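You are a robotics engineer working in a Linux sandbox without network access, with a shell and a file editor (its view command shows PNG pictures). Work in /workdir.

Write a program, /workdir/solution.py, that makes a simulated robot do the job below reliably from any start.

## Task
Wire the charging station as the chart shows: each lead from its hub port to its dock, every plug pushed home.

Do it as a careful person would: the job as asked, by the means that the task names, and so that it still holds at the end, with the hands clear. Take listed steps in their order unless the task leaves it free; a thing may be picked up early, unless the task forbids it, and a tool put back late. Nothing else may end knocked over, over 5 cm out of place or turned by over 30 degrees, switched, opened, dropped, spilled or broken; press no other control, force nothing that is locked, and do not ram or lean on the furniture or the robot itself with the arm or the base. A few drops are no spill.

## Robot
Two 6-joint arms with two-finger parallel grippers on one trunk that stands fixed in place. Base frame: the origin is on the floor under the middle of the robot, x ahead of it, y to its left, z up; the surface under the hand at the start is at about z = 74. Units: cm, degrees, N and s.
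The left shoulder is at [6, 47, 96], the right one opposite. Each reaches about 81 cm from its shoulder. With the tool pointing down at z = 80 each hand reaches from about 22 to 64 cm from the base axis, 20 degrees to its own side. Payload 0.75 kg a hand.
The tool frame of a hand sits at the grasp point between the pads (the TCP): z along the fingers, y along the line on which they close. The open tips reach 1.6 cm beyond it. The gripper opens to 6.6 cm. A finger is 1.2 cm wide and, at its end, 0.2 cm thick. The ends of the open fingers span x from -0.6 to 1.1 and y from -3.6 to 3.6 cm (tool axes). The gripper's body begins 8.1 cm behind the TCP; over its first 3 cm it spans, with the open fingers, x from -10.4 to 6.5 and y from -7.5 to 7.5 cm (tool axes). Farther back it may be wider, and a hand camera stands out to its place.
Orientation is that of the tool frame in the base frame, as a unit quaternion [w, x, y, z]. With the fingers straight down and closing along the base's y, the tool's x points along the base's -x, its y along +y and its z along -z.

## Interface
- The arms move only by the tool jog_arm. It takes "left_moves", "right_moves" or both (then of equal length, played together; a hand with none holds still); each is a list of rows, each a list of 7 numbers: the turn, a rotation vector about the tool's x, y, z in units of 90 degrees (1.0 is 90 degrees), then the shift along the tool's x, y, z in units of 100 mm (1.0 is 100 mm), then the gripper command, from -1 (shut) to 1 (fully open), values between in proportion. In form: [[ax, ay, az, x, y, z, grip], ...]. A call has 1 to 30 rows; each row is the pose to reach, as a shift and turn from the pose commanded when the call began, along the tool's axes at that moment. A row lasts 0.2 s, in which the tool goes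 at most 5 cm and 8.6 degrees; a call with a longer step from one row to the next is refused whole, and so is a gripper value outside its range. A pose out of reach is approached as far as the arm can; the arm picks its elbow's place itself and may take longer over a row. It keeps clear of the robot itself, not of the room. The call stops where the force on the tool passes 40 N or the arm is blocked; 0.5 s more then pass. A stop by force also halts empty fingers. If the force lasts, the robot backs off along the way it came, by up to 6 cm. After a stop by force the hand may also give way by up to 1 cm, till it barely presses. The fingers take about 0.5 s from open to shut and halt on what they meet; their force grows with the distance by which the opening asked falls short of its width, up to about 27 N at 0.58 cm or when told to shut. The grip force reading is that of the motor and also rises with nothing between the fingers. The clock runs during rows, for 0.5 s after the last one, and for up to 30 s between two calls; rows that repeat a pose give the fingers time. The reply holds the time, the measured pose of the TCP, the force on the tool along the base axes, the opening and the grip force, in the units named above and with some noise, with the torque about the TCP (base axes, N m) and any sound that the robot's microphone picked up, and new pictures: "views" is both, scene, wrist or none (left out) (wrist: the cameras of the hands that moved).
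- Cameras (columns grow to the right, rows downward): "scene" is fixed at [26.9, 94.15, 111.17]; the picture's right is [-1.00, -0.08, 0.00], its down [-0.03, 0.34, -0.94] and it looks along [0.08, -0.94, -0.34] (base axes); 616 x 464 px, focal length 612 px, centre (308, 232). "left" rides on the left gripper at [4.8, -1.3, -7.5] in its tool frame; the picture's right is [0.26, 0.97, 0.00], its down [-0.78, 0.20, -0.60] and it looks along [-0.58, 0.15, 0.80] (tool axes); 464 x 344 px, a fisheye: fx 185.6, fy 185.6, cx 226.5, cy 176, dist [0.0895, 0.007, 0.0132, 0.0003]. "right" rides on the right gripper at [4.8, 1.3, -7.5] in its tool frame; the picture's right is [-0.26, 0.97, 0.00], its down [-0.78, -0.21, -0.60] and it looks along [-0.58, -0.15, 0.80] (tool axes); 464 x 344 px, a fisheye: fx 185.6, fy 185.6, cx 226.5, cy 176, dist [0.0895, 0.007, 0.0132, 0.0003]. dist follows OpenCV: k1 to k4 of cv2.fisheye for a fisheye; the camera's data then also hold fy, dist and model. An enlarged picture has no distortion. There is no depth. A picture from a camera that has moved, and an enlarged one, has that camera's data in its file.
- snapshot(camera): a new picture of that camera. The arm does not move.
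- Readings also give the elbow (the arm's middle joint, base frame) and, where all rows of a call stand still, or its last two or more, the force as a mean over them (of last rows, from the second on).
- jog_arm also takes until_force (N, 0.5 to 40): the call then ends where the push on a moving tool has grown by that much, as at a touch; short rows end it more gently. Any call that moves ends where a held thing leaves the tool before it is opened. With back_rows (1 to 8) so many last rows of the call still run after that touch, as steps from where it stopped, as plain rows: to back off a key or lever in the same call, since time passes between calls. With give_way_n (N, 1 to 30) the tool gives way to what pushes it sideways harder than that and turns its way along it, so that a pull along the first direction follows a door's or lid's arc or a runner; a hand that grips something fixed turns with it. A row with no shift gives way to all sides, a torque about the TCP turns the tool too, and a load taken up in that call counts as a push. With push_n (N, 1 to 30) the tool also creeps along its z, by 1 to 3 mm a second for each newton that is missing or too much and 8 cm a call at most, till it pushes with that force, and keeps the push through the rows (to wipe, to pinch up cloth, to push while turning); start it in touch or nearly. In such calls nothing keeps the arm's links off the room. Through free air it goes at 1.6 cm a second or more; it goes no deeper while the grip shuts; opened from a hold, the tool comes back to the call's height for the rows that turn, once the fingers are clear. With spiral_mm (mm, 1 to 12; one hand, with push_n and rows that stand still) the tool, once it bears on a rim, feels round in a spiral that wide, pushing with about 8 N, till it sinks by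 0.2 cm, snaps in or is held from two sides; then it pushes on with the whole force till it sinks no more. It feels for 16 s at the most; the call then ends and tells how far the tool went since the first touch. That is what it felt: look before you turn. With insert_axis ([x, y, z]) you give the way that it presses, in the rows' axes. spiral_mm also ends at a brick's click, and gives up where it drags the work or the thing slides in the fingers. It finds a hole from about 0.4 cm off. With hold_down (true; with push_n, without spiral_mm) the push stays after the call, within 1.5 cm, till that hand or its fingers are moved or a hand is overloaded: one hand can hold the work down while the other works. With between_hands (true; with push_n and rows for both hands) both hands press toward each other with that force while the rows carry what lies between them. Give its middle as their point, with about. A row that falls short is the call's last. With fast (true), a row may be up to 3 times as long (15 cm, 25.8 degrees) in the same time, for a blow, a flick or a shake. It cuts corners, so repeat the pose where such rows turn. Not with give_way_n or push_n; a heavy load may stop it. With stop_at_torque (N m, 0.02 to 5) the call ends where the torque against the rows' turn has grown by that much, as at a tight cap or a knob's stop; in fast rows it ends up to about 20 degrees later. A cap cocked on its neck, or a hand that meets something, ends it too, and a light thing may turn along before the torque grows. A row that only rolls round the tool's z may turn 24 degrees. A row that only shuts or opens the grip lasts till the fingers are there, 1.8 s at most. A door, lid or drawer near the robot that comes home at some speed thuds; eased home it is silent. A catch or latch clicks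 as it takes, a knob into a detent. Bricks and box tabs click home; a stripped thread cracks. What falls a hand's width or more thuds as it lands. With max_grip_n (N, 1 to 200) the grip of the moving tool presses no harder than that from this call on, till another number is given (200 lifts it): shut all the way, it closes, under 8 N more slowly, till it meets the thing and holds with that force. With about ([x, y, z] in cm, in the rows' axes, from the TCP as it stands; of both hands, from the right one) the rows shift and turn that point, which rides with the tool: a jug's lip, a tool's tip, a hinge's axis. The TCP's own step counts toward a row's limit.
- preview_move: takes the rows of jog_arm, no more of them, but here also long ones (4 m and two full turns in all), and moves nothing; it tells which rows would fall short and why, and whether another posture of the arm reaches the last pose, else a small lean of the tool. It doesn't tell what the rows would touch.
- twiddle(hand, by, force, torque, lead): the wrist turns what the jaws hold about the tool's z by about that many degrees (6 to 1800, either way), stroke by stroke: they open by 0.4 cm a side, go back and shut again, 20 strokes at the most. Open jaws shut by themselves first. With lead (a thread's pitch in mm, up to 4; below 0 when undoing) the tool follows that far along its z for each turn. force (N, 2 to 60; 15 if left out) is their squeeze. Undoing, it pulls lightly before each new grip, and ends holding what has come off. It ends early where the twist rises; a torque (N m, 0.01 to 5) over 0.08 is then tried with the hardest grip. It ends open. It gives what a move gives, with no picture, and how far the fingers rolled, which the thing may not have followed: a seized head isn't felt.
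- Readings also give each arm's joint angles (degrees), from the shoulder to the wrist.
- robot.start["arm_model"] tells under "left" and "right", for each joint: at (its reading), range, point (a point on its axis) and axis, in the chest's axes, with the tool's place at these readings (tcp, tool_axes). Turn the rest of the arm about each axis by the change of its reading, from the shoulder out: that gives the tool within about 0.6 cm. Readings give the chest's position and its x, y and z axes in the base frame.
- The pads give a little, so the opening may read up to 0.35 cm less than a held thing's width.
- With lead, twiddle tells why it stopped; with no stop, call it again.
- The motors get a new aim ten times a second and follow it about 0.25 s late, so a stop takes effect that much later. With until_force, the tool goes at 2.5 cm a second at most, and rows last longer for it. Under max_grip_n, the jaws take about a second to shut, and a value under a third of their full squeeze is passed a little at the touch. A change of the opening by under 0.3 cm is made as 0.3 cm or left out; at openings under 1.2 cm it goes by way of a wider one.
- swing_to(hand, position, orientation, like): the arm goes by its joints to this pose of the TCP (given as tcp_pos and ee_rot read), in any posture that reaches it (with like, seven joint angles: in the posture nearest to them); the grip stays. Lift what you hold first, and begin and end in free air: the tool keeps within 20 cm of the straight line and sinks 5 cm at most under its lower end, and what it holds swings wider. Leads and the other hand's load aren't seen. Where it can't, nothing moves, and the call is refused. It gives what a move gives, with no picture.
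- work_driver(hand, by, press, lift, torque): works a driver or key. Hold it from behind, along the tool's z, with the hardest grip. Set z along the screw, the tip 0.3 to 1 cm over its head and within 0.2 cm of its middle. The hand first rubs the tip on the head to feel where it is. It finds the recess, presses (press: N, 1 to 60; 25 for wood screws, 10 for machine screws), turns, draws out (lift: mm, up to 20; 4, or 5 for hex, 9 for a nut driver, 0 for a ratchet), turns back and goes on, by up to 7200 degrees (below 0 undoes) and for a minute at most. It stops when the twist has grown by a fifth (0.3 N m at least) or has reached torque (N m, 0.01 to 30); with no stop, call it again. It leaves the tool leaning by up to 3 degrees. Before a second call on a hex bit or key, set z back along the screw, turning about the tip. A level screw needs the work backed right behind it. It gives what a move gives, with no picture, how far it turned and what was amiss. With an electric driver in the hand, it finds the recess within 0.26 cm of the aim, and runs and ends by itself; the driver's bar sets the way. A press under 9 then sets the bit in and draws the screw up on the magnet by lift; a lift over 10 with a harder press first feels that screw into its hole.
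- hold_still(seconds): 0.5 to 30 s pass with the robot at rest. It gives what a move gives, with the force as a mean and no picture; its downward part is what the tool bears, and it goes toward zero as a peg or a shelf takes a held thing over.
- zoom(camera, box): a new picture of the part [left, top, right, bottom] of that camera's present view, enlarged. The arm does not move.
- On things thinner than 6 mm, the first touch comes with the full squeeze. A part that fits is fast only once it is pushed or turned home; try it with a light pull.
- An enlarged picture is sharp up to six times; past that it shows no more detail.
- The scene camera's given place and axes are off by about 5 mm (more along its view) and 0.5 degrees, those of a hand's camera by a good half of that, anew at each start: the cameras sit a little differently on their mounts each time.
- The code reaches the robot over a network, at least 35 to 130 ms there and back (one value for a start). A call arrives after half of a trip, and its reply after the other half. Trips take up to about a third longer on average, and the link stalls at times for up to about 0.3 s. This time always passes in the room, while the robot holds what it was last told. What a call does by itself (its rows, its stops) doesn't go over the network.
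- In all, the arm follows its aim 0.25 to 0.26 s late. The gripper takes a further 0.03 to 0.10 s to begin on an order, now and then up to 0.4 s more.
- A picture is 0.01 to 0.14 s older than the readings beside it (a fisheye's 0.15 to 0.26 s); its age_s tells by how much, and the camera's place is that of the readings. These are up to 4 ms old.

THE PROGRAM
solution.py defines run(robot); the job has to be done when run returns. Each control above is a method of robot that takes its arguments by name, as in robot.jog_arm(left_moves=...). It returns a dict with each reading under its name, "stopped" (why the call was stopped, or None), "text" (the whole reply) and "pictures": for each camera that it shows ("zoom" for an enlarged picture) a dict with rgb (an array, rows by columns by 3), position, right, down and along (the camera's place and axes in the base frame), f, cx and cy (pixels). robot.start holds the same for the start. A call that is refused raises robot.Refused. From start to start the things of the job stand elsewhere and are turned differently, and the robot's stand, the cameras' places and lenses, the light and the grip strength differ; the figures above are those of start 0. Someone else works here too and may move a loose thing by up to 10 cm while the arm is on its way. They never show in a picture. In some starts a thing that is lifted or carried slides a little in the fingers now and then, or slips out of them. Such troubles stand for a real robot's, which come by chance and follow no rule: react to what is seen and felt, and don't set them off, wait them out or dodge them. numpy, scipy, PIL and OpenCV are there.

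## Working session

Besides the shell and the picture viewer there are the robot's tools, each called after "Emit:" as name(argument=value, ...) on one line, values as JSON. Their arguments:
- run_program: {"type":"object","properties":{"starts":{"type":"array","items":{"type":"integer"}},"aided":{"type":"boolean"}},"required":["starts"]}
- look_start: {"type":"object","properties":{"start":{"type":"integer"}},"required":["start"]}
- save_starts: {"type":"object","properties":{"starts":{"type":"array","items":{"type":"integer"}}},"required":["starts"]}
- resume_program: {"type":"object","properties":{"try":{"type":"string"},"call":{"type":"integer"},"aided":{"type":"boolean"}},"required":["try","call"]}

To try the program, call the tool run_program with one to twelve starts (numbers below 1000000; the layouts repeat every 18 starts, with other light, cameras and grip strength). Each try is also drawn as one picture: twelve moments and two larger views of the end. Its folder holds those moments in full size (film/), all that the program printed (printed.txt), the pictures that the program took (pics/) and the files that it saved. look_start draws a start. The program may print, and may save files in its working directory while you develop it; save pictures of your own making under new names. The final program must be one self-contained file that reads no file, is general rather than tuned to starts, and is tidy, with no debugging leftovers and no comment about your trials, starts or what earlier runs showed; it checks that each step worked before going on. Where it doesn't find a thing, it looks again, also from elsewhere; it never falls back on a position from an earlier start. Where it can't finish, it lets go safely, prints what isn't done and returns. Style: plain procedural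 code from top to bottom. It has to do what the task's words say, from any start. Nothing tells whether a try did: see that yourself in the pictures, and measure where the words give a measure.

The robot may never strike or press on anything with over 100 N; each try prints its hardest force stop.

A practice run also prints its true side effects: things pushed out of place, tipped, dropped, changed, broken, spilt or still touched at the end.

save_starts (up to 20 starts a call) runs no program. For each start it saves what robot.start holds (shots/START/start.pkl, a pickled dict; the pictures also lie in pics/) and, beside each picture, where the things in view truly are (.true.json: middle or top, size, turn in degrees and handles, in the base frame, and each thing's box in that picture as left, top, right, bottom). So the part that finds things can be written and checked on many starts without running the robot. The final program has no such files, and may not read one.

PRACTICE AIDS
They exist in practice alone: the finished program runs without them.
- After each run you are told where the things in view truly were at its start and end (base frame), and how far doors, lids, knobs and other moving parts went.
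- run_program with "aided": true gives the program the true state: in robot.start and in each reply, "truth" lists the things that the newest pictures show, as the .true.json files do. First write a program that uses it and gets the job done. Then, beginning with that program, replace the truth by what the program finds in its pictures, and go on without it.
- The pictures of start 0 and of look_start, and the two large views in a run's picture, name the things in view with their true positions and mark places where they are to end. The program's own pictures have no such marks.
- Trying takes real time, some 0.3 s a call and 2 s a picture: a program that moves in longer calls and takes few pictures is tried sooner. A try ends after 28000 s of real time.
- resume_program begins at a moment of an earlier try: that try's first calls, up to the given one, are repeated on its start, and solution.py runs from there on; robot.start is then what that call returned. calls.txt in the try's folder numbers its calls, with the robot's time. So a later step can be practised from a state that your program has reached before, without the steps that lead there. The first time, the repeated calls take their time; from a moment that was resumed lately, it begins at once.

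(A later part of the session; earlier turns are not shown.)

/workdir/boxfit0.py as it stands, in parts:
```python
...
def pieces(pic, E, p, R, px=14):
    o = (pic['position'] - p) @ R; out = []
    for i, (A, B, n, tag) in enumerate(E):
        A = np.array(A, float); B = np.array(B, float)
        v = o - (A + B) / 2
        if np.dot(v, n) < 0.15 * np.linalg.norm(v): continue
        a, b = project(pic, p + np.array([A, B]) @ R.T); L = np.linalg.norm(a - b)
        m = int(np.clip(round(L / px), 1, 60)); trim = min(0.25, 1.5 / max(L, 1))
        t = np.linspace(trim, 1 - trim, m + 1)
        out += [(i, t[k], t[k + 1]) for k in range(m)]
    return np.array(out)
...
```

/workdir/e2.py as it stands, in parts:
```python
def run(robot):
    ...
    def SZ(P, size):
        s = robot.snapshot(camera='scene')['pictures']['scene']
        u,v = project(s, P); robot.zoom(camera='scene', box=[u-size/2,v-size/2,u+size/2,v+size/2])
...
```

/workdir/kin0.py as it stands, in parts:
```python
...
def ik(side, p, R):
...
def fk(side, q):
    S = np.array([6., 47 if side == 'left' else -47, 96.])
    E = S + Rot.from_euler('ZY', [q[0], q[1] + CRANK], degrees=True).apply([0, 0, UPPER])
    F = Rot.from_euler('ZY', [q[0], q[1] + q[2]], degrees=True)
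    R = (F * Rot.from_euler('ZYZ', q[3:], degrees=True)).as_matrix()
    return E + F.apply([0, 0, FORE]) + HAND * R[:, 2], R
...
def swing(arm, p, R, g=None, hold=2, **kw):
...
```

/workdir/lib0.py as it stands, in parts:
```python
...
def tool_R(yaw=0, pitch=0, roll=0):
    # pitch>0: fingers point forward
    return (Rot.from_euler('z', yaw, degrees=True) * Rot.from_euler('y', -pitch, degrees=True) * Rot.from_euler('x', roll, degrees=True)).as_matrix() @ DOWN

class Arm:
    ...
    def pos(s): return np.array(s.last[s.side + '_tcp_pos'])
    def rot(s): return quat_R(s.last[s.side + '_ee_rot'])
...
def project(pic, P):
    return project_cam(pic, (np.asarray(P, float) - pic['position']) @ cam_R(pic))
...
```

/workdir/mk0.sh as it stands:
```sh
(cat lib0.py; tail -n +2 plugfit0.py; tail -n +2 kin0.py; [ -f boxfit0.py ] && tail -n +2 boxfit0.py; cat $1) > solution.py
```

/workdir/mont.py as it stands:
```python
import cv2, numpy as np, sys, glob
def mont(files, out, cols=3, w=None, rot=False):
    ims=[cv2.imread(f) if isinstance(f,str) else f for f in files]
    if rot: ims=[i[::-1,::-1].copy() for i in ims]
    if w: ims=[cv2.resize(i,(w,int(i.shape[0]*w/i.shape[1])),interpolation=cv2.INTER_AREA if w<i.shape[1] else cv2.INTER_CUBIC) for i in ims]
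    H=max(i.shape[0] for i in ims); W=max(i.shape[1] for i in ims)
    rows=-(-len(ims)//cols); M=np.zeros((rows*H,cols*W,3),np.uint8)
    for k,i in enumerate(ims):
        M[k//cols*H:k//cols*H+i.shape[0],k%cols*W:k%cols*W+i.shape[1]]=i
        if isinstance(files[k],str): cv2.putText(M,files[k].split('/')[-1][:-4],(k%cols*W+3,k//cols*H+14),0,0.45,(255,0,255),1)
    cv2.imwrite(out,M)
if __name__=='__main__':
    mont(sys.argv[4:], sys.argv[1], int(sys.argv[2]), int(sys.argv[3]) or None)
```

Emit:
run_program(starts=[6,7,8,9,10,11,12,13,14,15,16,17])

```text
start 6: the program ran to its end; ended at 13 s after 15 calls; force stops 0; side effects: none; picture: runs/010_start6/film.png
truly, at the start (base frame, cm): green lead middle [32.9, 4.4, 74.2]; green wide plug middle [44.3, -3.5, 74.5], turned -92.0 degrees; green slim plug middle [44.7, 11.5, 74.5], turned -92.0 degrees; red lead middle [39.3, 48.8, 74.2]; red wide plug middle [46.3, 36.8, 74.5], turned -117.0 degrees; red barrel plug middle [53.1, 50.1, 74.6], turned -117.0 degrees; yellow lead middle [27.3, -32.8, 74.2]; yellow wide plug middle [36.7, -22.5, 74.5], turned -75.0 degrees; yellow barrel plug middle [40.5, -37.0, 74.6], turned -75.0 degrees; orange lead middle [27.1, -6.7, 74.3]; orange wide plug middle [34.8, 4.9, 74.5], turned -65.0 degrees; orange slim plug middle [40.7, -8.9, 74.5], turned -66.0 degrees; wiring chart middle [73.1, 9.5, 87.3], turned -86.0 degrees
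truly, at the end (base frame, cm): green lead middle [32.9, 4.4, 74.2]; green wide plug middle [44.3, -3.5, 74.5], turned -92.0 degrees; green slim plug middle [44.7, 11.5, 74.5], turned -92.0 degrees; red lead middle [39.3, 48.8, 74.2]; yellow lead middle [27.3, -32.8, 74.2]; yellow wide plug middle [36.7, -22.5, 74.5], turned -75.0 degrees; yellow barrel plug middle [40.5, -37.0, 74.6], turned -75.0 degrees; orange lead middle [27.1, -6.7, 74.3]; orange wide plug middle [34.8, 4.9, 74.5], turned -65.0 degrees; orange slim plug middle [40.7, -8.9, 74.5], turned -66.0 degrees; wiring chart middle [73.1, 9.5, 87.3], turned -86.0 degrees

start 7: the program ran to its end; ended at 14 s after 15 calls; force stops 0; side effects: none; picture: runs/010_start7/film.png
truly, at the start (base frame, cm): green lead middle [31.8, 7.9, 74.2]; green wide plug middle [42.1, -1.4, 74.5], turned -99.0 degrees; green slim plug middle [44.4, 13.4, 74.5], turned -99.0 degrees; red lead middle [26.2, 32.6, 74.2]; red wide plug middle [34.9, 21.8, 74.5], turned -108.0 degrees; red barrel plug middle [39.7, 36.1, 74.6], turned -108.0 degrees; yellow lead middle [32.4, -40.2, 74.2]; yellow wide plug middle [41.1, -29.3, 74.5], turned -71.0 degrees; yellow barrel plug middle [45.9, -43.5, 74.6], turned -71.0 degrees; orange lead middle [32.9, -9.2, 74.2]; orange wide plug middle [46.8, -8.1, 74.5], turned -118.0 degrees; orange slim plug middle [39.7, -21.3, 74.5], turned -118.0 degrees
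truly, at the end (base frame, cm): green lead middle [31.8, 7.9, 74.2]; green wide plug middle [42.1, -1.4, 74.5], turned -99.0 degrees; green slim plug middle [44.4, 13.4, 74.5], turned -99.0 degrees; red lead middle [26.2, 32.6, 74.2]; red wide plug middle [34.9, 21.8, 74.5], turned -108.0 degrees; red barrel plug middle [39.7, 36.1, 74.6], turned -108.0 degrees; yellow lead middle [32.4, -40.2, 74.2]; yellow wide plug middle [41.1, -29.3, 74.5], turned -71.0 degrees; yellow barrel plug middle [45.9, -43.5, 74.6], turned -71.0 degrees; orange lead middle [32.9, -9.2, 74.2]; orange wide plug middle [46.8, -8.1, 74.5], turned -118.0 degrees; orange slim plug middle [39.7, -21.3, 74.5], turned -118.0 degrees; wiring chart middle [72.3, 3.4, 87.3], turned -89.0 degrees

start 8: the program ran to its end; ended at 14 s after 15 calls; force stops 0; side effects: none; picture: runs/010_start8/film.png
truly, at the start (base frame, cm): green lead middle [30.9, 19.7, 74.2]; green wide plug middle [40.9, 10.0, 74.5], turned -101.0 degrees; green slim plug middle [43.7, 24.8, 74.5], turned -101.0 degrees; red lead middle [33.1, 44.2, 74.2]; red wide plug middle [39.4, 31.8, 74.5], turned -120.0 degrees; red barrel plug middle [47.0, 44.7, 74.6], turned -120.0 degrees; yellow lead middle [31.0, -22.3, 74.2]; yellow wide plug middle [44.9, -20.8, 74.5], turned -117.0 degrees; yellow barrel plug middle [38.0, -34.1, 74.6], turned -117.0 degrees; orange lead middle [29.1, -7.3, 74.2]; orange wide plug middle [38.6, 2.7, 74.5], turned -75.0 degrees; orange slim plug middle [42.3, -11.8, 74.5], turned -77.0 degrees
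truly, at the end (base frame, cm): green lead middle [30.9, 19.7, 74.2]; green wide plug middle [40.9, 10.0, 74.5], turned -101.0 degrees; green slim plug middle [43.7, 24.8, 74.5], turned -101.0 degrees; red lead middle [33.1, 44.2, 74.2]; red barrel plug middle [47.0, 44.7, 74.6], turned -120.0 degrees; yellow lead middle [31.0, -22.3, 74.2]; yellow wide plug middle [44.9, -20.8, 74.5], turned -117.0 degrees; yellow barrel plug middle [38.0, -34.1, 74.6], turned -117.0 degrees; orange lead middle [29.1, -7.3, 74.2]; orange wide plug middle [38.6, 2.7, 74.5], turned -75.0 degrees; orange slim plug middle [42.3, -11.8, 74.5], turned -77.0 degrees; wiring chart middle [72.3, 8.9, 87.3], turned -84.0 degrees

start 9: the program ran to its end; ended at 14 s after 15 calls; force stops 0; side effects: none; picture: runs/010_start9/film.png
truly, at the start (base frame, cm): green lead middle [25.7, 20.9, 74.2]; green wide plug middle [33.2, 9.1, 74.5], turned -115.0 degrees; green slim plug middle [39.4, 22.7, 74.5], turned -115.0 degrees; red lead middle [31.8, 38.6, 74.2]; red wide plug middle [40.7, 27.9, 74.5], turned -108.0 degrees; red barrel plug middle [45.2, 42.2, 74.6], turned -108.0 degrees; yellow lead middle [31.7, -31.5, 74.2]; yellow wide plug middle [37.2, -18.8, 74.5], turned -56.0 degrees; yellow barrel plug middle [45.6, -31.2, 74.6], turned -56.0 degrees; orange lead middle [30.1, -11.9, 74.2]; orange wide plug middle [37.4, 0.0, 74.5], turned -64.0 degrees; orange slim plug middle [43.8, -13.6, 74.5], turned -64.0 degrees; wiring chart middle [72.1, -3.1, 87.3], turned -90.0 degrees
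truly, at the end (base frame, cm): green lead middle [25.7, 20.9, 74.2]; green wide plug middle [33.2, 9.1, 74.5], turned -115.0 degrees; green slim plug middle [39.4, 22.7, 74.5], turned -115.0 degrees; red lead middle [31.8, 38.6, 74.2]; red wide plug middle [40.7, 27.9, 74.5], turned -108.0 degrees; yellow lead middle [31.7, -31.5, 74.2]; yellow wide plug middle [37.2, -18.8, 74.5], turned -56.0 degrees; yellow barrel plug middle [45.6, -31.2, 74.6], turned -56.0 degrees; orange lead middle [30.1, -11.9, 74.2]; orange wide plug middle [37.4, 0.0, 74.5], turned -64.0 degrees; orange slim plug middle [43.8, -13.6, 74.5], turned -64.0 degrees; wiring chart middle [72.1, -3.1, 87.3], turned -90.0 degrees

start 10: the program ran to its end; ended at 13 s after 15 calls; force stops 0; side effects: none; picture: runs/010_start10/film.png
truly, at the start (base frame, cm): green lead middle [30.8, 14.5, 74.2]; green wide plug middle [42.8, 7.4, 74.5], turned -88.0 degrees; green slim plug middle [42.1, 22.4, 74.5], turned -88.0 degrees; red lead middle [25.6, 36.0, 74.1]; red wide plug middle [38.3, 30.4, 74.5], turned -81.0 degrees; red barrel plug middle [36.1, 45.2, 74.6], turned -81.0 degrees; yellow lead middle [30.1, -24.1, 74.2]; yellow wide plug middle [43.8, -21.8, 74.5], turned -113.0 degrees; yellow barrel plug middle [38.0, -35.6, 74.6], turned -113.0 degrees; orange lead middle [36.7, -9.0, 74.2]; orange wide plug middle [44.4, 2.6, 74.5], turned -66.0 degrees; orange slim plug middle [50.4, -11.2, 74.5], turned -66.0 degrees
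truly, at the end (base frame, cm): green lead middle [30.8, 14.5, 74.2]; green wide plug middle [42.8, 7.4, 74.5], turned -88.0 degrees; green slim plug middle [42.1, 22.4, 74.5], turned -88.0 degrees; red lead middle [25.6, 36.0, 74.1]; red wide plug middle [38.3, 30.4, 74.5], turned -81.0 degrees; red barrel plug middle [36.1, 45.2, 74.6], turned -81.0 degrees; yellow lead middle [30.1, -24.1, 74.2]; yellow wide plug middle [43.8, -21.8, 74.5], turned -113.0 degrees; yellow barrel plug middle [38.0, -35.6, 74.6], turned -113.0 degrees; orange lead middle [36.7, -9.0, 74.2]; orange wide plug middle [44.4, 2.6, 74.5], turned -66.0 degrees; orange slim plug middle [50.4, -11.2, 74.5], turned -66.0 degrees; wiring chart middle [79.8, 6.3, 87.3], turned -87.0 degrees

start 11: the program ran to its end; ended at 13 s after 15 calls; force stops 0; side effects: none; picture: runs/010_start11/film.png
truly, at the start (base frame, cm): green lead middle [26.8, 8.9, 74.2]; green wide plug middle [40.5, 6.7, 74.5], turned -66.0 degrees; green slim plug middle [34.5, 20.5, 74.5], turned -67.0 degrees; red lead middle [25.8, 36.8, 74.2]; red wide plug middle [36.3, 27.7, 74.5], turned -98.0 degrees; red barrel plug middle [38.5, 42.5, 74.6], turned -98.0 degrees; yellow lead middle [33.1, -16.2, 74.2]; yellow wide plug middle [44.9, -8.8, 74.5], turned -91.0 degrees; yellow barrel plug middle [44.8, -23.8, 74.6], turned -91.0 degrees; orange lead middle [26.6, 2.6, 74.3]; orange wide plug middle [37.5, 11.6, 74.5], turned -80.0 degrees; orange slim plug middle [38.9, -3.3, 74.5], turned -85.0 degrees; wiring chart middle [70.5, -5.0, 87.3], turned -98.0 degrees
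truly, at the end (base frame, cm): green lead middle [26.8, 8.9, 74.2]; green wide plug middle [40.5, 6.7, 74.5], turned -66.0 degrees; green slim plug middle [34.5, 20.5, 74.5], turned -67.0 degrees; red lead middle [25.8, 36.8, 74.2]; red wide plug middle [36.3, 27.7, 74.5], turned -98.0 degrees; red barrel plug middle [38.5, 42.5, 74.6], turned -98.0 degrees; yellow lead middle [33.1, -16.2, 74.2]; yellow wide plug middle [44.9, -8.8, 74.5], turned -91.0 degrees; yellow barrel plug middle [44.8, -23.8, 74.6], turned -91.0 degrees; orange lead middle [26.6, 2.6, 74.3]; orange wide plug middle [37.5, 11.6, 74.5], turned -80.0 degrees; orange slim plug middle [38.9, -3.3, 74.5], turned -85.0 degrees; wiring chart middle [70.5, -5.0, 87.3], turned -98.0 degrees

start 12: the program ran to its end; ended at 14 s after 15 calls; force stops 0; side effects: none; picture: runs/010_start12/film.png
truly, at the start (base frame, cm): green lead middle [37.8, 15.5, 74.2]; green wide plug middle [48.6, 6.6, 74.5], turned -97.0 degrees; green slim plug middle [50.2, 21.5, 74.5], turned -96.0 degrees; red lead middle [32.6, 27.0, 74.4]; red wide plug middle [45.9, 27.1, 74.5], turned -57.0 degrees; red barrel plug middle [39.6, 38.9, 74.6], turned -59.0 degrees; yellow lead middle [31.5, -34.7, 74.2]; yellow wide plug middle [36.7, -21.9, 74.5], turned -55.0 degrees; yellow barrel plug middle [45.4, -34.1, 74.6], turned -55.0 degrees; orange lead middle [30.3, -3.8, 74.2]; orange wide plug middle [42.7, 2.5, 74.5], turned -96.0 degrees; orange slim plug middle [41.0, -12.4, 74.5], turned -96.0 degrees
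truly, at the end (base frame, cm): green lead middle [37.8, 15.5, 74.2]; green wide plug middle [48.6, 6.6, 74.5], turned -97.0 degrees; green slim plug middle [50.2, 21.5, 74.5], turned -96.0 degrees; red lead middle [32.6, 27.0, 74.4]; red wide plug middle [45.9, 27.1, 74.5], turned -57.0 degrees; red barrel plug middle [39.6, 38.9, 74.6], turned -59.0 degrees; yellow lead middle [31.5, -34.7, 74.2]; yellow wide plug middle [36.7, -21.9, 74.5], turned -55.0 degrees; yellow barrel plug middle [45.4, -34.1, 74.6], turned -55.0 degrees; orange lead middle [30.3, -3.8, 74.2]; orange wide plug middle [42.7, 2.5, 74.5], turned -96.0 degrees; orange slim plug middle [41.0, -12.4, 74.5], turned -96.0 degrees; wiring chart middle [77.7, 5.7, 87.3], turned -77.0 degrees

start 13: the program ran to its end; ended at 14 s after 15 calls; force stops 0; side effects: none; picture: runs/010_start13/film.png
truly, at the start (base frame, cm): green lead middle [24.8, 18.0, 74.3]; green wide plug middle [37.4, 12.2, 74.5], turned -82.0 degrees; green slim plug middle [35.3, 27.0, 74.5], turned -82.0 degrees; red lead middle [25.0, 34.8, 74.2]; red wide plug middle [38.9, 36.0, 74.5], turned -53.0 degrees; red barrel plug middle [29.8, 47.9, 74.6], turned -53.0 degrees; yellow lead middle [35.0, -35.0, 74.2]; yellow wide plug middle [40.5, -22.2, 74.5], turned -56.0 degrees; yellow barrel plug middle [48.9, -34.7, 74.6], turned -56.0 degrees; orange lead middle [27.2, 8.7, 74.2]; orange wide plug middle [38.5, 16.7, 74.5], turned -87.0 degrees; orange slim plug middle [39.2, 1.7, 74.5], turned -87.0 degrees; wiring chart middle [67.1, 14.7, 87.3], turned -82.0 degrees
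truly, at the end (base frame, cm): green lead middle [24.8, 18.0, 74.3]; green wide plug middle [37.4, 12.2, 74.5], turned -82.0 degrees; green slim plug middle [35.3, 27.0, 74.5], turned -82.0 degrees; red lead middle [25.0, 34.8, 74.2]; red wide plug middle [38.9, 36.0, 74.5], turned -53.0 degrees; red barrel plug middle [29.8, 47.9, 74.6], turned -53.0 degrees; yellow lead middle [35.0, -35.0, 74.2]; yellow wide plug middle [40.5, -22.2, 74.5], turned -56.0 degrees; yellow barrel plug middle [48.9, -34.7, 74.6], turned -56.0 degrees; orange lead middle [27.2, 8.7, 74.2]; orange wide plug middle [38.5, 16.7, 74.5], turned -87.0 degrees; orange slim plug middle [39.2, 1.7, 74.5], turned -87.0 degrees; wiring chart middle [67.1, 14.7, 87.3], turned -82.0 degrees

start 14: the program ran to its end; ended at 13 s after 15 calls; force stops 0; side effects: none; picture: runs/010_start14/film.png
truly, at the start (base frame, cm): green lead middle [32.7, 8.8, 74.2]; green wide plug middle [46.1, 3.1, 74.5], turned -77.0 degrees; green slim plug middle [42.5, 17.6, 74.5], turned -77.0 degrees; red lead middle [32.2, 27.4, 74.2]; red wide plug middle [46.1, 26.2, 74.5], turned -62.0 degrees; red barrel plug middle [39.1, 39.5, 74.6], turned -62.0 degrees; yellow lead middle [26.5, -32.3, 74.2]; yellow wide plug middle [39.9, -28.8, 74.5], turned -108.0 degrees; yellow barrel plug middle [35.3, -43.1, 74.6], turned -108.0 degrees; orange lead middle [25.3, -12.6, 74.2]; orange wide plug middle [30.9, 0.1, 74.5], turned -56.0 degrees; orange slim plug middle [39.1, -12.5, 74.5], turned -56.0 degrees; wiring chart middle [74.7, -1.1, 87.3], turned -96.0 degrees
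truly, at the end (base frame, cm): green lead middle [32.7, 8.8, 74.2]; green wide plug middle [46.1, 3.1, 74.5], turned -77.0 degrees; green slim plug middle [42.5, 17.6, 74.5], turned -77.0 degrees; red lead middle [32.2, 27.4, 74.2]; red wide plug middle [46.1, 26.2, 74.5], turned -62.0 degrees; red barrel plug middle [39.1, 39.5, 74.6], turned -62.0 degrees; yellow lead middle [26.5, -32.3, 74.2]; yellow wide plug middle [39.9, -28.8, 74.5], turned -108.0 degrees; yellow barrel plug middle [35.3, -43.1, 74.6], turned -108.0 degrees; orange lead middle [25.3, -12.6, 74.2]; orange wide plug middle [30.9, 0.1, 74.5], turned -56.0 degrees; orange slim plug middle [39.1, -12.5, 74.5], turned -56.0 degrees; wiring chart middle [74.7, -1.1, 87.3], turned -96.0 degrees

start 15: the program ran to its end; ended at 14 s after 15 calls; force stops 0; side effects: none; picture: runs/010_start15/film.png
truly, at the start (base frame, cm): green lead middle [28.7, 20.0, 74.2]; green wide plug middle [35.2, 8.6, 74.5], turned -123.0 degrees; green slim plug middle [43.2, 21.2, 74.5], turned -123.0 degrees; red lead middle [26.2, 38.6, 74.2]; red wide plug middle [33.5, 26.8, 74.5], turned -116.0 degrees; red barrel plug middle [40.0, 40.3, 74.6], turned -116.0 degrees; yellow lead middle [33.3, -26.0, 74.2]; yellow wide plug middle [43.8, -17.0, 74.5], turned -82.0 degrees; yellow barrel plug middle [45.9, -31.8, 74.6], turned -82.0 degrees; orange lead middle [26.7, -1.9, 74.2]; orange wide plug middle [40.3, 0.8, 74.5], turned -111.0 degrees; orange slim plug middle [34.8, -13.1, 74.5], turned -111.0 degrees; wiring chart middle [74.8, 10.1, 87.3], turned -96.0 degrees
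truly, at the end (base frame, cm): green lead middle [28.7, 20.0, 74.2]; green wide plug middle [35.2, 8.6, 74.5], turned -123.0 degrees; green slim plug middle [43.2, 21.2, 74.5], turned -123.0 degrees; red lead middle [26.2, 38.6, 74.2]; red wide plug middle [33.5, 26.8, 74.5], turned -116.0 degrees; red barrel plug middle [40.0, 40.3, 74.6], turned -116.0 degrees; yellow lead middle [33.3, -26.0, 74.2]; yellow wide plug middle [43.8, -17.0, 74.5], turned -82.0 degrees; yellow barrel plug middle [45.9, -31.8, 74.6], turned -82.0 degrees; orange lead middle [26.7, -1.9, 74.2]; orange wide plug middle [40.3, 0.8, 74.5], turned -111.0 degrees; orange slim plug middle [34.8, -13.1, 74.5], turned -111.0 degrees; wiring chart middle [74.8, 10.1, 87.3], turned -96.0 degrees

start 16: the program ran to its end; ended at 13 s after 15 calls; force stops 0; side effects: none; picture: runs/010_start16/film.png
truly, at the start (base frame, cm): green lead middle [31.4, 15.2, 74.3]; green wide plug middle [44.0, 9.4, 74.5], turned -82.0 degrees; green slim plug middle [41.9, 24.2, 74.5], turned -82.0 degrees; red lead middle [28.8, 32.2, 74.2]; red wide plug middle [42.6, 30.7, 74.5], turned -64.0 degrees; red barrel plug middle [35.9, 44.1, 74.6], turned -64.0 degrees; yellow lead middle [39.2, -40.7, 74.2]; yellow wide plug middle [44.1, -27.7, 74.5], turned -54.0 degrees; yellow barrel plug middle [53.1, -39.8, 74.6], turned -54.0 degrees; orange lead middle [38.6, 8.9, 74.2]; orange wide plug middle [52.1, 12.3, 74.5], turned -109.0 degrees; orange slim plug middle [47.2, -1.9, 74.5], turned -109.0 degrees
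truly, at the end (base frame, cm): green lead middle [31.4, 15.2, 74.3]; green wide plug middle [44.0, 9.4, 74.5], turned -82.0 degrees; green slim plug middle [41.9, 24.2, 74.5], turned -82.0 degrees; red lead middle [28.8, 32.2, 74.2]; red wide plug middle [42.6, 30.7, 74.5], turned -64.0 degrees; red barrel plug middle [35.9, 44.1, 74.6], turned -64.0 degrees; yellow lead middle [39.2, -40.7, 74.2]; yellow wide plug middle [44.1, -27.7, 74.5], turned -54.0 degrees; yellow barrel plug middle [53.1, -39.8, 74.6], turned -54.0 degrees; orange lead middle [38.6, 8.9, 74.2]; orange wide plug middle [52.1, 12.3, 74.5], turned -109.0 degrees; orange slim plug middle [47.2, -1.9, 74.5], turned -109.0 degrees; wiring chart middle [80.1, -4.0, 87.3], turned -95.0 degrees

start 17: the program ran to its end; ended at 13 s after 15 calls; force stops 0; side effects: none; picture: runs/010_start17/film.png
truly, at the start (base frame, cm): green lead middle [25.1, 16.1, 74.3]; green wide plug middle [33.4, 4.9, 74.5], turned -110.0 degrees; green slim plug middle [38.6, 19.0, 74.5], turned -111.0 degrees; red lead middle [30.5, 28.0, 74.2]; red wide plug middle [45.5, 25.4, 74.5], turned -56.0 degrees; red barrel plug middle [37.1, 37.8, 74.6], turned -56.0 degrees; yellow lead middle [33.5, -28.1, 74.2]; yellow wide plug middle [44.5, -19.6, 74.5], turned -85.0 degrees; yellow barrel plug middle [45.9, -34.5, 74.6], turned -85.0 degrees; orange lead middle [28.9, 2.0, 74.2]; orange wide plug middle [42.8, 2.2, 74.5], turned -122.0 degrees; orange slim plug middle [34.8, -10.5, 74.5], turned -122.0 degrees
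truly, at the end (base frame, cm): green lead middle [25.1, 16.1, 74.3]; green wide plug middle [33.4, 4.9, 74.5], turned -110.0 degrees; green slim plug middle [38.6, 19.0, 74.5], turned -111.0 degrees; red lead middle [30.5, 28.0, 74.2]; red wide plug middle [45.5, 25.4, 74.5], turned -56.0 degrees; red barrel plug middle [37.1, 37.8, 74.6], turned -56.0 degrees; yellow lead middle [33.5, -28.1, 74.2]; yellow wide plug middle [44.5, -19.6, 74.5], turned -85.0 degrees; yellow barrel plug middle [45.9, -34.5, 74.6], turned -85.0 degrees; orange lead middle [28.9, 2.0, 74.2]; orange wide plug middle [42.8, 2.2, 74.5], turned -122.0 degrees; orange slim plug middle [34.8, -10.5, 74.5], turned -122.0 degrees; wiring chart middle [72.1, 14.6, 87.3], turned -89.0 degrees
```

```bash
cd /workdir; cat > t6.py <<'E'
from boxfit0 import *
from mont import mont
import glob
def L(s): return pickle.load(open(glob.glob(f'runs/0[01][09]_start{s}/log.pkl')[0],'rb'))
def ortho(pics, x0=15, x1=85, y0=-60, y1=60, z=74, s=6):
    X, Y = np.meshgrid(np.arange(x1, x0, -1/s), np.arange(y1, y0, -1/s), indexing='ij')
    P = np.stack([X, Y, np.full_like(X, z)], -1); out = np.zeros(X.shape+(3,), np.uint8); best = np.full(X.shape, 1e9)
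    for pic in pics:
        uv = project(pic, P).astype(np.float32); H, W = pic['rgb'].shape[:2]
        d = np.linalg.norm(P - pic['position'], axis=-1)
        ok = (uv.min(-1) > 0) & (uv[..., 0] < W) & (uv[..., 1] < H) & (d < best)
        out[ok] = cv2.remap(pic['rgb'], uv[..., 0], uv[..., 1], cv2.INTER_LINEAR)[ok]; best[ok] = d[ok]
    return out[..., ::-1].copy()
if __name__ == '__main__':
    ims = []
    for s in range(18):
        l = L(s); im = ortho([l['leads']['pictures'][k] for k in ('left', 'right')], s=4.5); cv2.putText(im, str(s), (5, 20), 0, .7, (255, 0, 255), 2); ims.append(im)
    mont(ims[:9], 'v/o1.png', 3); mont(ims[9:], 'v/o2.png', 3)
E
python3 t6.py
```

```text
(no output)
```

View /workdir/v/o1.png

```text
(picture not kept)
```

```bash
cd /workdir; cat > t7.py <<'E'
from t6 import *
ims=[]
for s in (0,3,7,12):
    l=L(s)
    for k in ((2,'left'),(1,'left'),(0,'left'),(0,'right'),(1,'right'),(2,'right')):
        ims.append(l['rowz',k[0],k[1]]['pictures']['zoom']['rgb'][...,::-1].copy())
mont(ims,'v/r1.png',6,270)
E
python3 t7.py
```

```text
(no output)
```

View /workdir/v/r1.png

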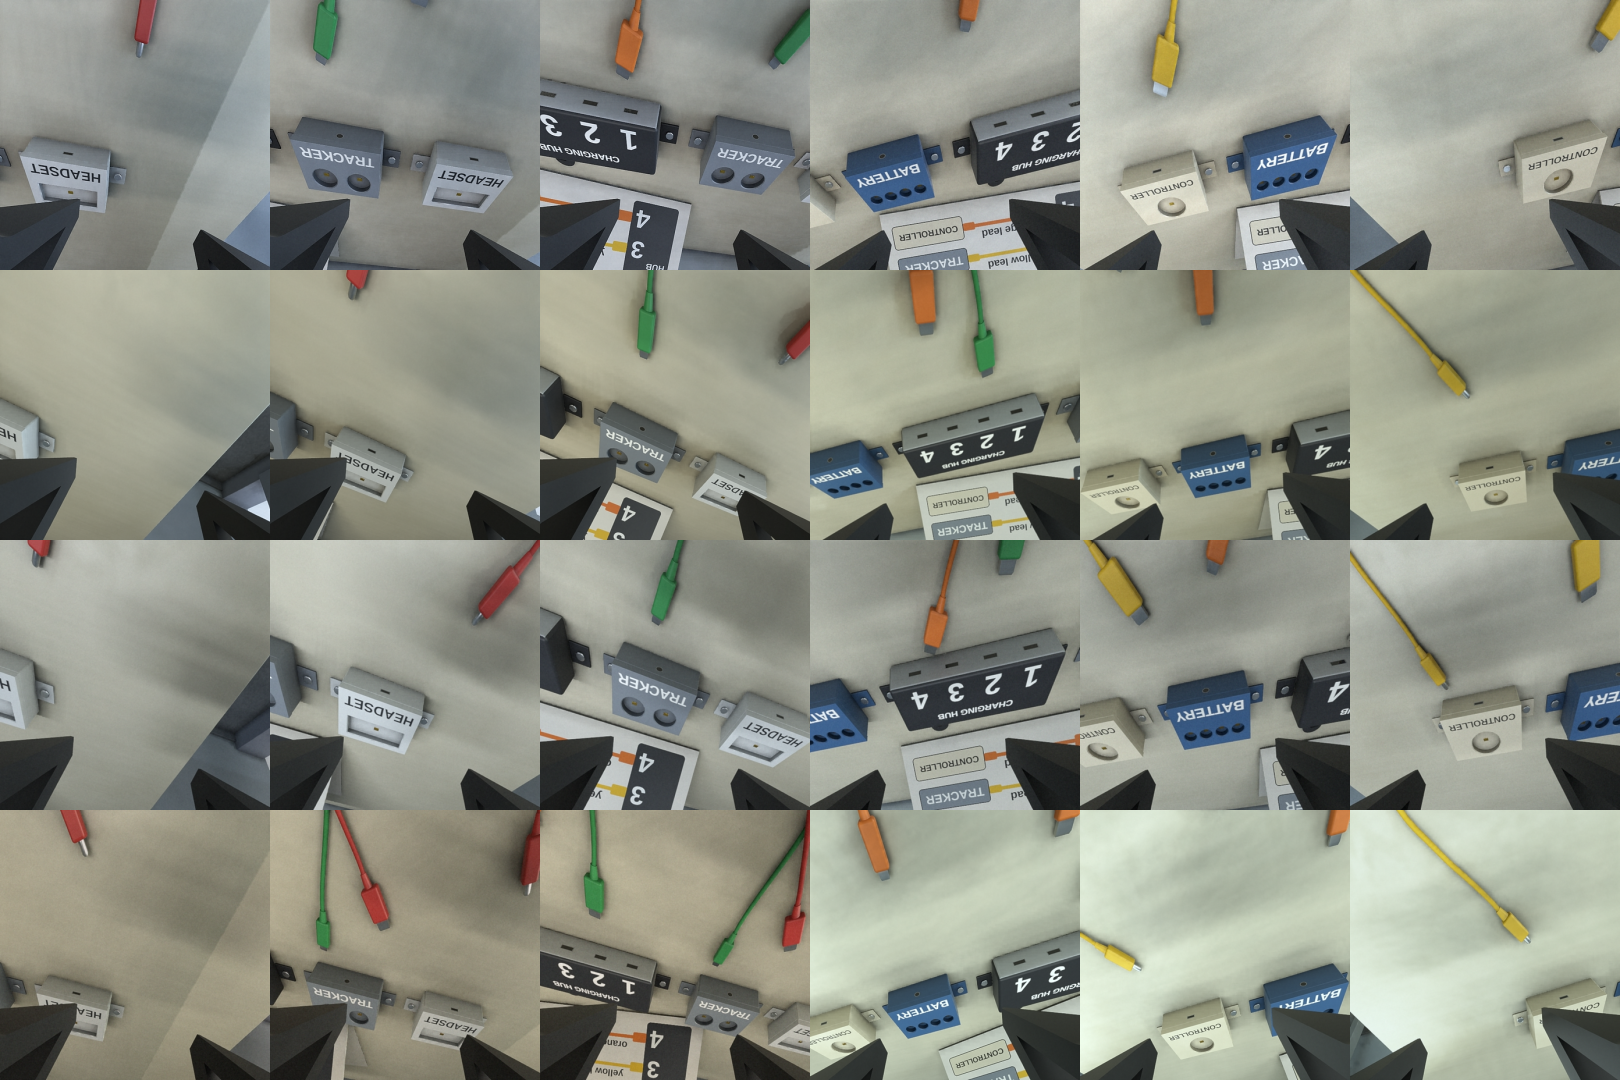

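```bash
cd /workdir; cat > t8.py <<'E'
from t6 import *
ims=[]
for s in range(18):
    l=L(s); pics=[l['rowz',k,sd]['pictures']['zoom'] for k in range(3) for sd in ('left','right')]+[l['row',0]['pictures'][k] for k in ('left','right')]
    im=ortho(pics[:6],x0=44,x1=68,y0=-55,y1=60,z=78.1,s=7)
    for x in (50,55,60): cv2.line(im,(0,(68-x)*7),(15,(68-x)*7),(0,0,255),1); cv2.line(im,(390,(68-x)*7),(450,(68-x)*7),(0,0,255),1)
    for y in range(-50,60,10): cv2.line(im,((60-y)*7,150),((60-y)*7,168),(0,0,255) if y else (0,255,0),1)
    cv2.putText(im, str(s), (5, 20), 0, .7, (255, 0, 255), 2); ims.append(im)
mont(ims,'v/o3.png',2)
E
python3 t8.py
```

```text
(no output)
```

View /workdir/v/o3.png

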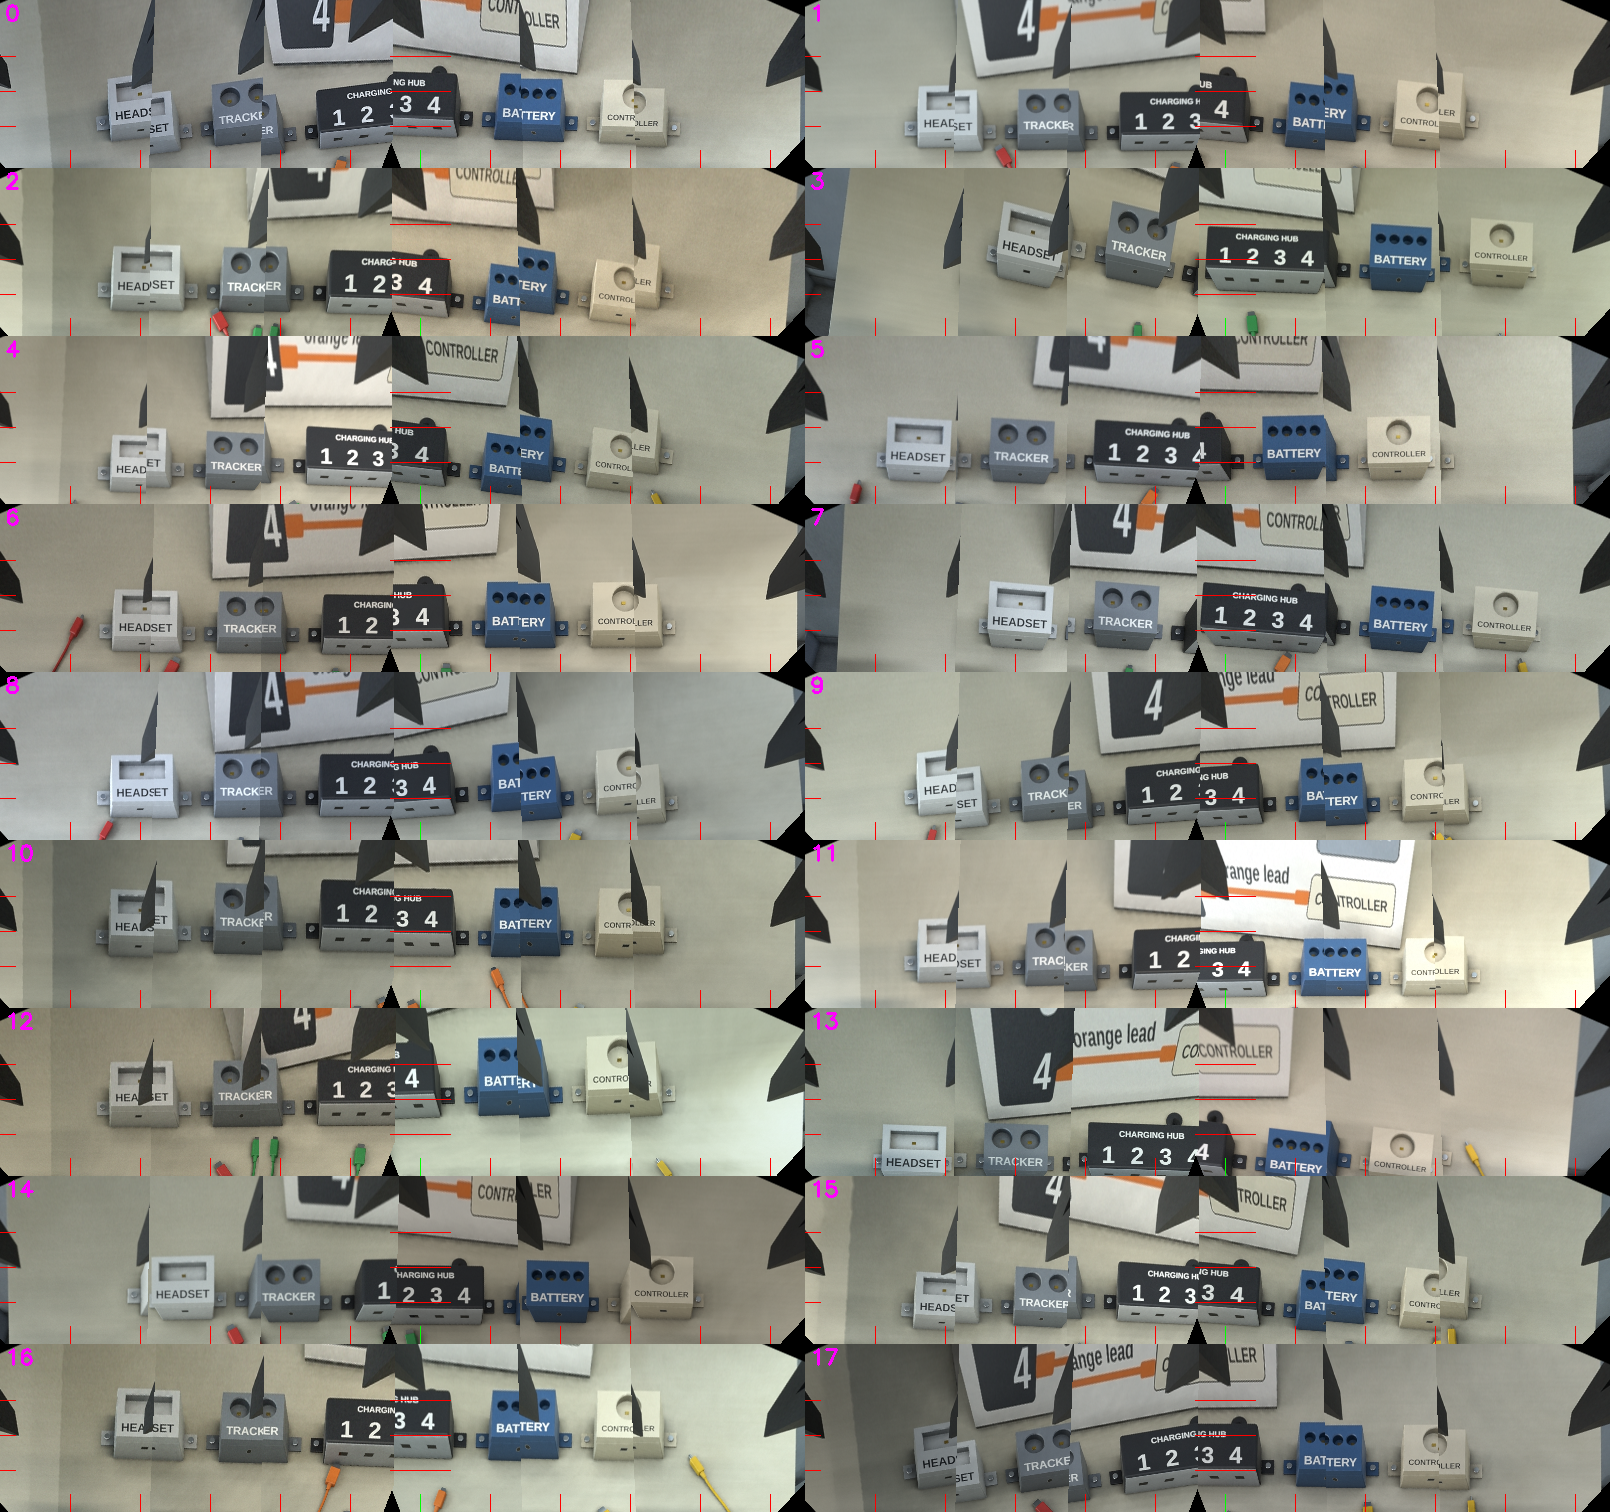

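```bash
cd /workdir
python3 -c "
import pickle
s=pickle.load(open('shots/0/start.pkl','rb'))
print(s.keys())
print(s['arm_model'])
print(s['text'][:1500])
"
cat > e4.py <<'E'

def run(robot):
    L = Arm(robot, 'left'); log = []
    swing(L, [42, 12, 90], tool_R(0, 30), views='none')
    swing(L, [45, 8, 84], tool_R(0, 30), views='none')
    q0 = ik('left', L.p, L.R)
    def go(q, hold=0):
        p, R = fk('left', q); r = L.go(p, R, hold=hold, views='none')
        log.append((q.copy(), ik('left', L.pos(), L.rot()), r['left_joint angles'], r['left_contact_force'], r['left_moment'], r['t']))
    amp = np.array([1., 2, 2, 3, 3, 3])
    for a in list(np.arange(0, 1.01, .125)) + list(np.arange(1, -1.01, -.125)) + list(np.arange(-1, 1.01, .125)):
        go(q0 + amp * a * [1, 1, -1, 1, 1, 1])
    for k in range(3): go(q0 + amp * [1, 1, -1, 1, 1, 1], 10)
    for a in (0, -1, 0, 1, 0, .5, 0, -.5, 0):
        go(q0 + amp * a * [1, 1, -1, 1, 1, 1])
    pickle.dump(log, open('log.pkl', 'wb'))
E
sh mk0.sh e4.py
```

```text
dict_keys(['stopped', 'text', 't', 'left_tcp_pos', 'left_ee_rot', 'left_contact_force', 'left_moment', 'left_finger_gap', 'left_gripper_force', 'left_joint angles', 'left_elbow', 'right_tcp_pos', 'right_ee_rot', 'right_contact_force', 'right_moment', 'right_finger_gap', 'right_gripper_force', 'right_joint angles', 'right_elbow', 'chest position', 'chest axes', 'pictures', 'arm_model'])
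{'left': {'at': [19.64, 12.66, 0.0, 87.32, -0.14, 80.94, 19.47], 'range': [[-175.0, 175.0], [-104.0, 70.0], [0.0, 0.0], [2.0, 178.0], [-175.0, 175.0], [-105.0, 126.0], [-175.0, 175.0]], 'point': [[6.0, 47.0, -4.81], [6.0, 47.0, 0.0], [6.0, 47.0, 0.0], [17.67, 42.84, 27.96], [36.22, 36.22, 24.5], [45.49, 32.91, 22.76], [45.34, 32.99, 12.29]], 'axis': [[0.0, 0.0, -1.0], [0.3361, 0.9418, 0.0], [0.0, 0.0, 0.0], [0.3361, 0.9418, 0.0], [-0.9276, 0.331, 0.1734], [0.3365, 0.9417, 0.0024], [0.0144, -0.0077, 0.9999]], 'slides': [False, False, False, False, False, False, False], 'tcp': [45.21, 33.06, 2.79], 'tool_axes': [[-0.9999, 0.0025, 0.0136], [0.0026, 1.0, 0.0076], [-0.0136, 0.0077, -0.9999]]}, 'right': {'at': [54.18, 26.63, 0.0, 62.8, -0.05, 91.63, 53.87], 'range': [[-175.0, 175.0], [-104.0, 70.0], [0.0, 0.0], [2.0, 178.0], [-175.0, 175.0], [-105.0, 126.0], [-175.0, 175.0]], 'point': [[6.0, -47.0, -4.8], [6.0, -47.0, 0.0], [6.0, -47.0, 0.0], [16.99, -31.78, 24.15], [28.69, -15.56, 24.35], [34.54, -7.46, 24.45], [34.44, -7.62, 13.97]], 'axis': [[0.0, 0.0, 1.0], [-0.8108, 0.5853, 0.0], [0.0, 0.0, 0.0], [-0.8108, 0.5853, 0.0], [0.5853, 0.8108, 0.0099], [-0.8108, 0.5853, -0.0008], [-0.0102, -0.0155, -0.9998]], 'slides': [False, False, False, False, False, False, False], 'tcp': [34.35, -7.77, 4.47], 'tool_axes': [[-0.9999, -0.0046, 0.0094], [-0.0047, 0.9999, -0.0155], [-0.0094, -0.0155, -0.9998]]}}
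t: 0.0
left_tcp_pos: [45.21, 33.05, 98.8]
left_ee_rot: [-0.007, 0.001, 1.0, 0.003]
left_contact_force: [-0.2, 0.3, 0.4]
left_moment: [0.0, -0.01, 0.01]
left_finger_gap: 6.6
left_gripper_force: 0.0
left_joint angles: [19.6, 12.7, 0.0, 87.3, -0.1, 80.9, 19.5]
left_elbow: [17.71, 42.79, 123.99]
right_tcp_pos: [34.34, -7.77, 100.47]
right_ee_rot: [-0.004, -0.003, 1.0, -0.008]
right_contact_force: [-0.2, -0.1, -0.7]
right_moment: [-0.01, 0.01, 0.0]
right_finger_gap: 6.6
right_gripper_force: 0.1
right_joint angles: [54.2, 26.6, 0.0, 62.8, 0.0, 91.6, 53.9]
right_elbow: [16.97, -31.78, 120.11]
chest position: [-0.01, 0.0, 96.01]
chest axes: [[1.0, 0.0, 0.0], [0.0, 1.0, 0.0], [0.0, 0.0, 1.0]]
```

Emit:
run_program(starts=[0,4])

```text
start 0: the program ran to its end; ended at 56 s after 57 calls; force stops 0; side effects: none; picture: runs/011_start0/film.png
truly, at the start (base frame, cm): green lead middle [28.8, 21.4, 74.2]; green wide plug middle [36.9, 10.1, 74.5], turned -112.0 degrees; green slim plug middle [42.4, 24.0, 74.5], turned -112.0 degrees; red lead middle [26.5, 39.2, 74.2]; red wide plug middle [37.7, 31.0, 74.5], turned -94.0 degrees; red barrel plug middle [38.7, 46.0, 74.6], turned -94.0 degrees; yellow lead middle [27.6, -24.5, 74.2]; yellow wide plug middle [41.5, -25.1, 74.5], turned -125.0 degrees; yellow barrel plug middle [32.9, -37.4, 74.6], turned -125.0 degrees; orange lead middle [31.8, 7.6, 74.3]; orange wide plug middle [45.4, 10.8, 74.5], turned -110.0 degrees; orange slim plug middle [40.3, -3.3, 74.5], turned -110.0 degrees; wiring chart middle [73.1, -0.9, 87.3], turned -96.0 degrees
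truly, at the end (base frame, cm): green lead middle [28.8, 21.4, 74.2]; green wide plug middle [36.9, 10.1, 74.5], turned -112.0 degrees; green slim plug middle [42.4, 24.0, 74.5], turned -112.0 degrees; red lead middle [26.5, 39.2, 74.2]; red wide plug middle [37.7, 31.0, 74.5], turned -94.0 degrees; red barrel plug middle [38.7, 46.0, 74.6], turned -94.0 degrees; yellow lead middle [27.6, -24.5, 74.2]; yellow wide plug middle [41.5, -25.1, 74.5], turned -125.0 degrees; yellow barrel plug middle [32.9, -37.4, 74.6], turned -125.0 degrees; orange lead middle [31.8, 7.6, 74.3]; orange wide plug middle [45.4, 10.8, 74.5], turned -110.0 degrees; orange slim plug middle [40.3, -3.3, 74.5], turned -110.0 degrees; wiring chart middle [73.1, -0.9, 87.3], turned -96.0 degrees

start 4: the program ran to its end; ended at 52 s after 57 calls; force stops 0; side effects: none; picture: runs/011_start4/film.png
truly, at the start (base frame, cm): green lead middle [30.3, 14.3, 74.2]; green wide plug middle [44.2, 15.1, 74.5], turned -54.0 degrees; green slim plug middle [35.4, 27.2, 74.5], turned -54.0 degrees; red lead middle [31.9, 47.2, 74.2]; red wide plug middle [40.6, 36.4, 74.5], turned -108.0 degrees; red barrel plug middle [45.3, 50.6, 74.6], turned -108.0 degrees; yellow lead middle [30.8, -34.0, 74.2]; yellow wide plug middle [37.0, -21.6, 74.5], turned -59.0 degrees; yellow barrel plug middle [44.7, -34.4, 74.6], turned -59.0 degrees; orange lead middle [27.2, -5.6, 74.2]; orange wide plug middle [37.9, 3.2, 74.5], turned -83.0 degrees; orange slim plug middle [39.6, -11.7, 74.5], turned -83.0 degrees; wiring chart middle [73.8, 7.9, 87.3], turned -86.0 degrees
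truly, at the end (base frame, cm): green lead middle [30.3, 14.3, 74.2]; green wide plug middle [44.2, 15.1, 74.5], turned -54.0 degrees; green slim plug middle [35.4, 27.2, 74.5], turned -54.0 degrees; red lead middle [31.9, 47.2, 74.2]; red wide plug middle [40.6, 36.4, 74.5], turned -108.0 degrees; red barrel plug middle [45.3, 50.6, 74.6], turned -108.0 degrees; yellow lead middle [30.8, -34.0, 74.2]; yellow wide plug middle [37.0, -21.6, 74.5], turned -59.0 degrees; yellow barrel plug middle [44.7, -34.4, 74.6], turned -59.0 degrees; orange lead middle [27.2, -5.6, 74.2]; orange wide plug middle [37.9, 3.2, 74.5], turned -83.0 degrees; orange slim plug middle [39.6, -11.7, 74.5], turned -83.0 degrees; wiring chart middle [73.8, 7.9, 87.3], turned -86.0 degrees
```

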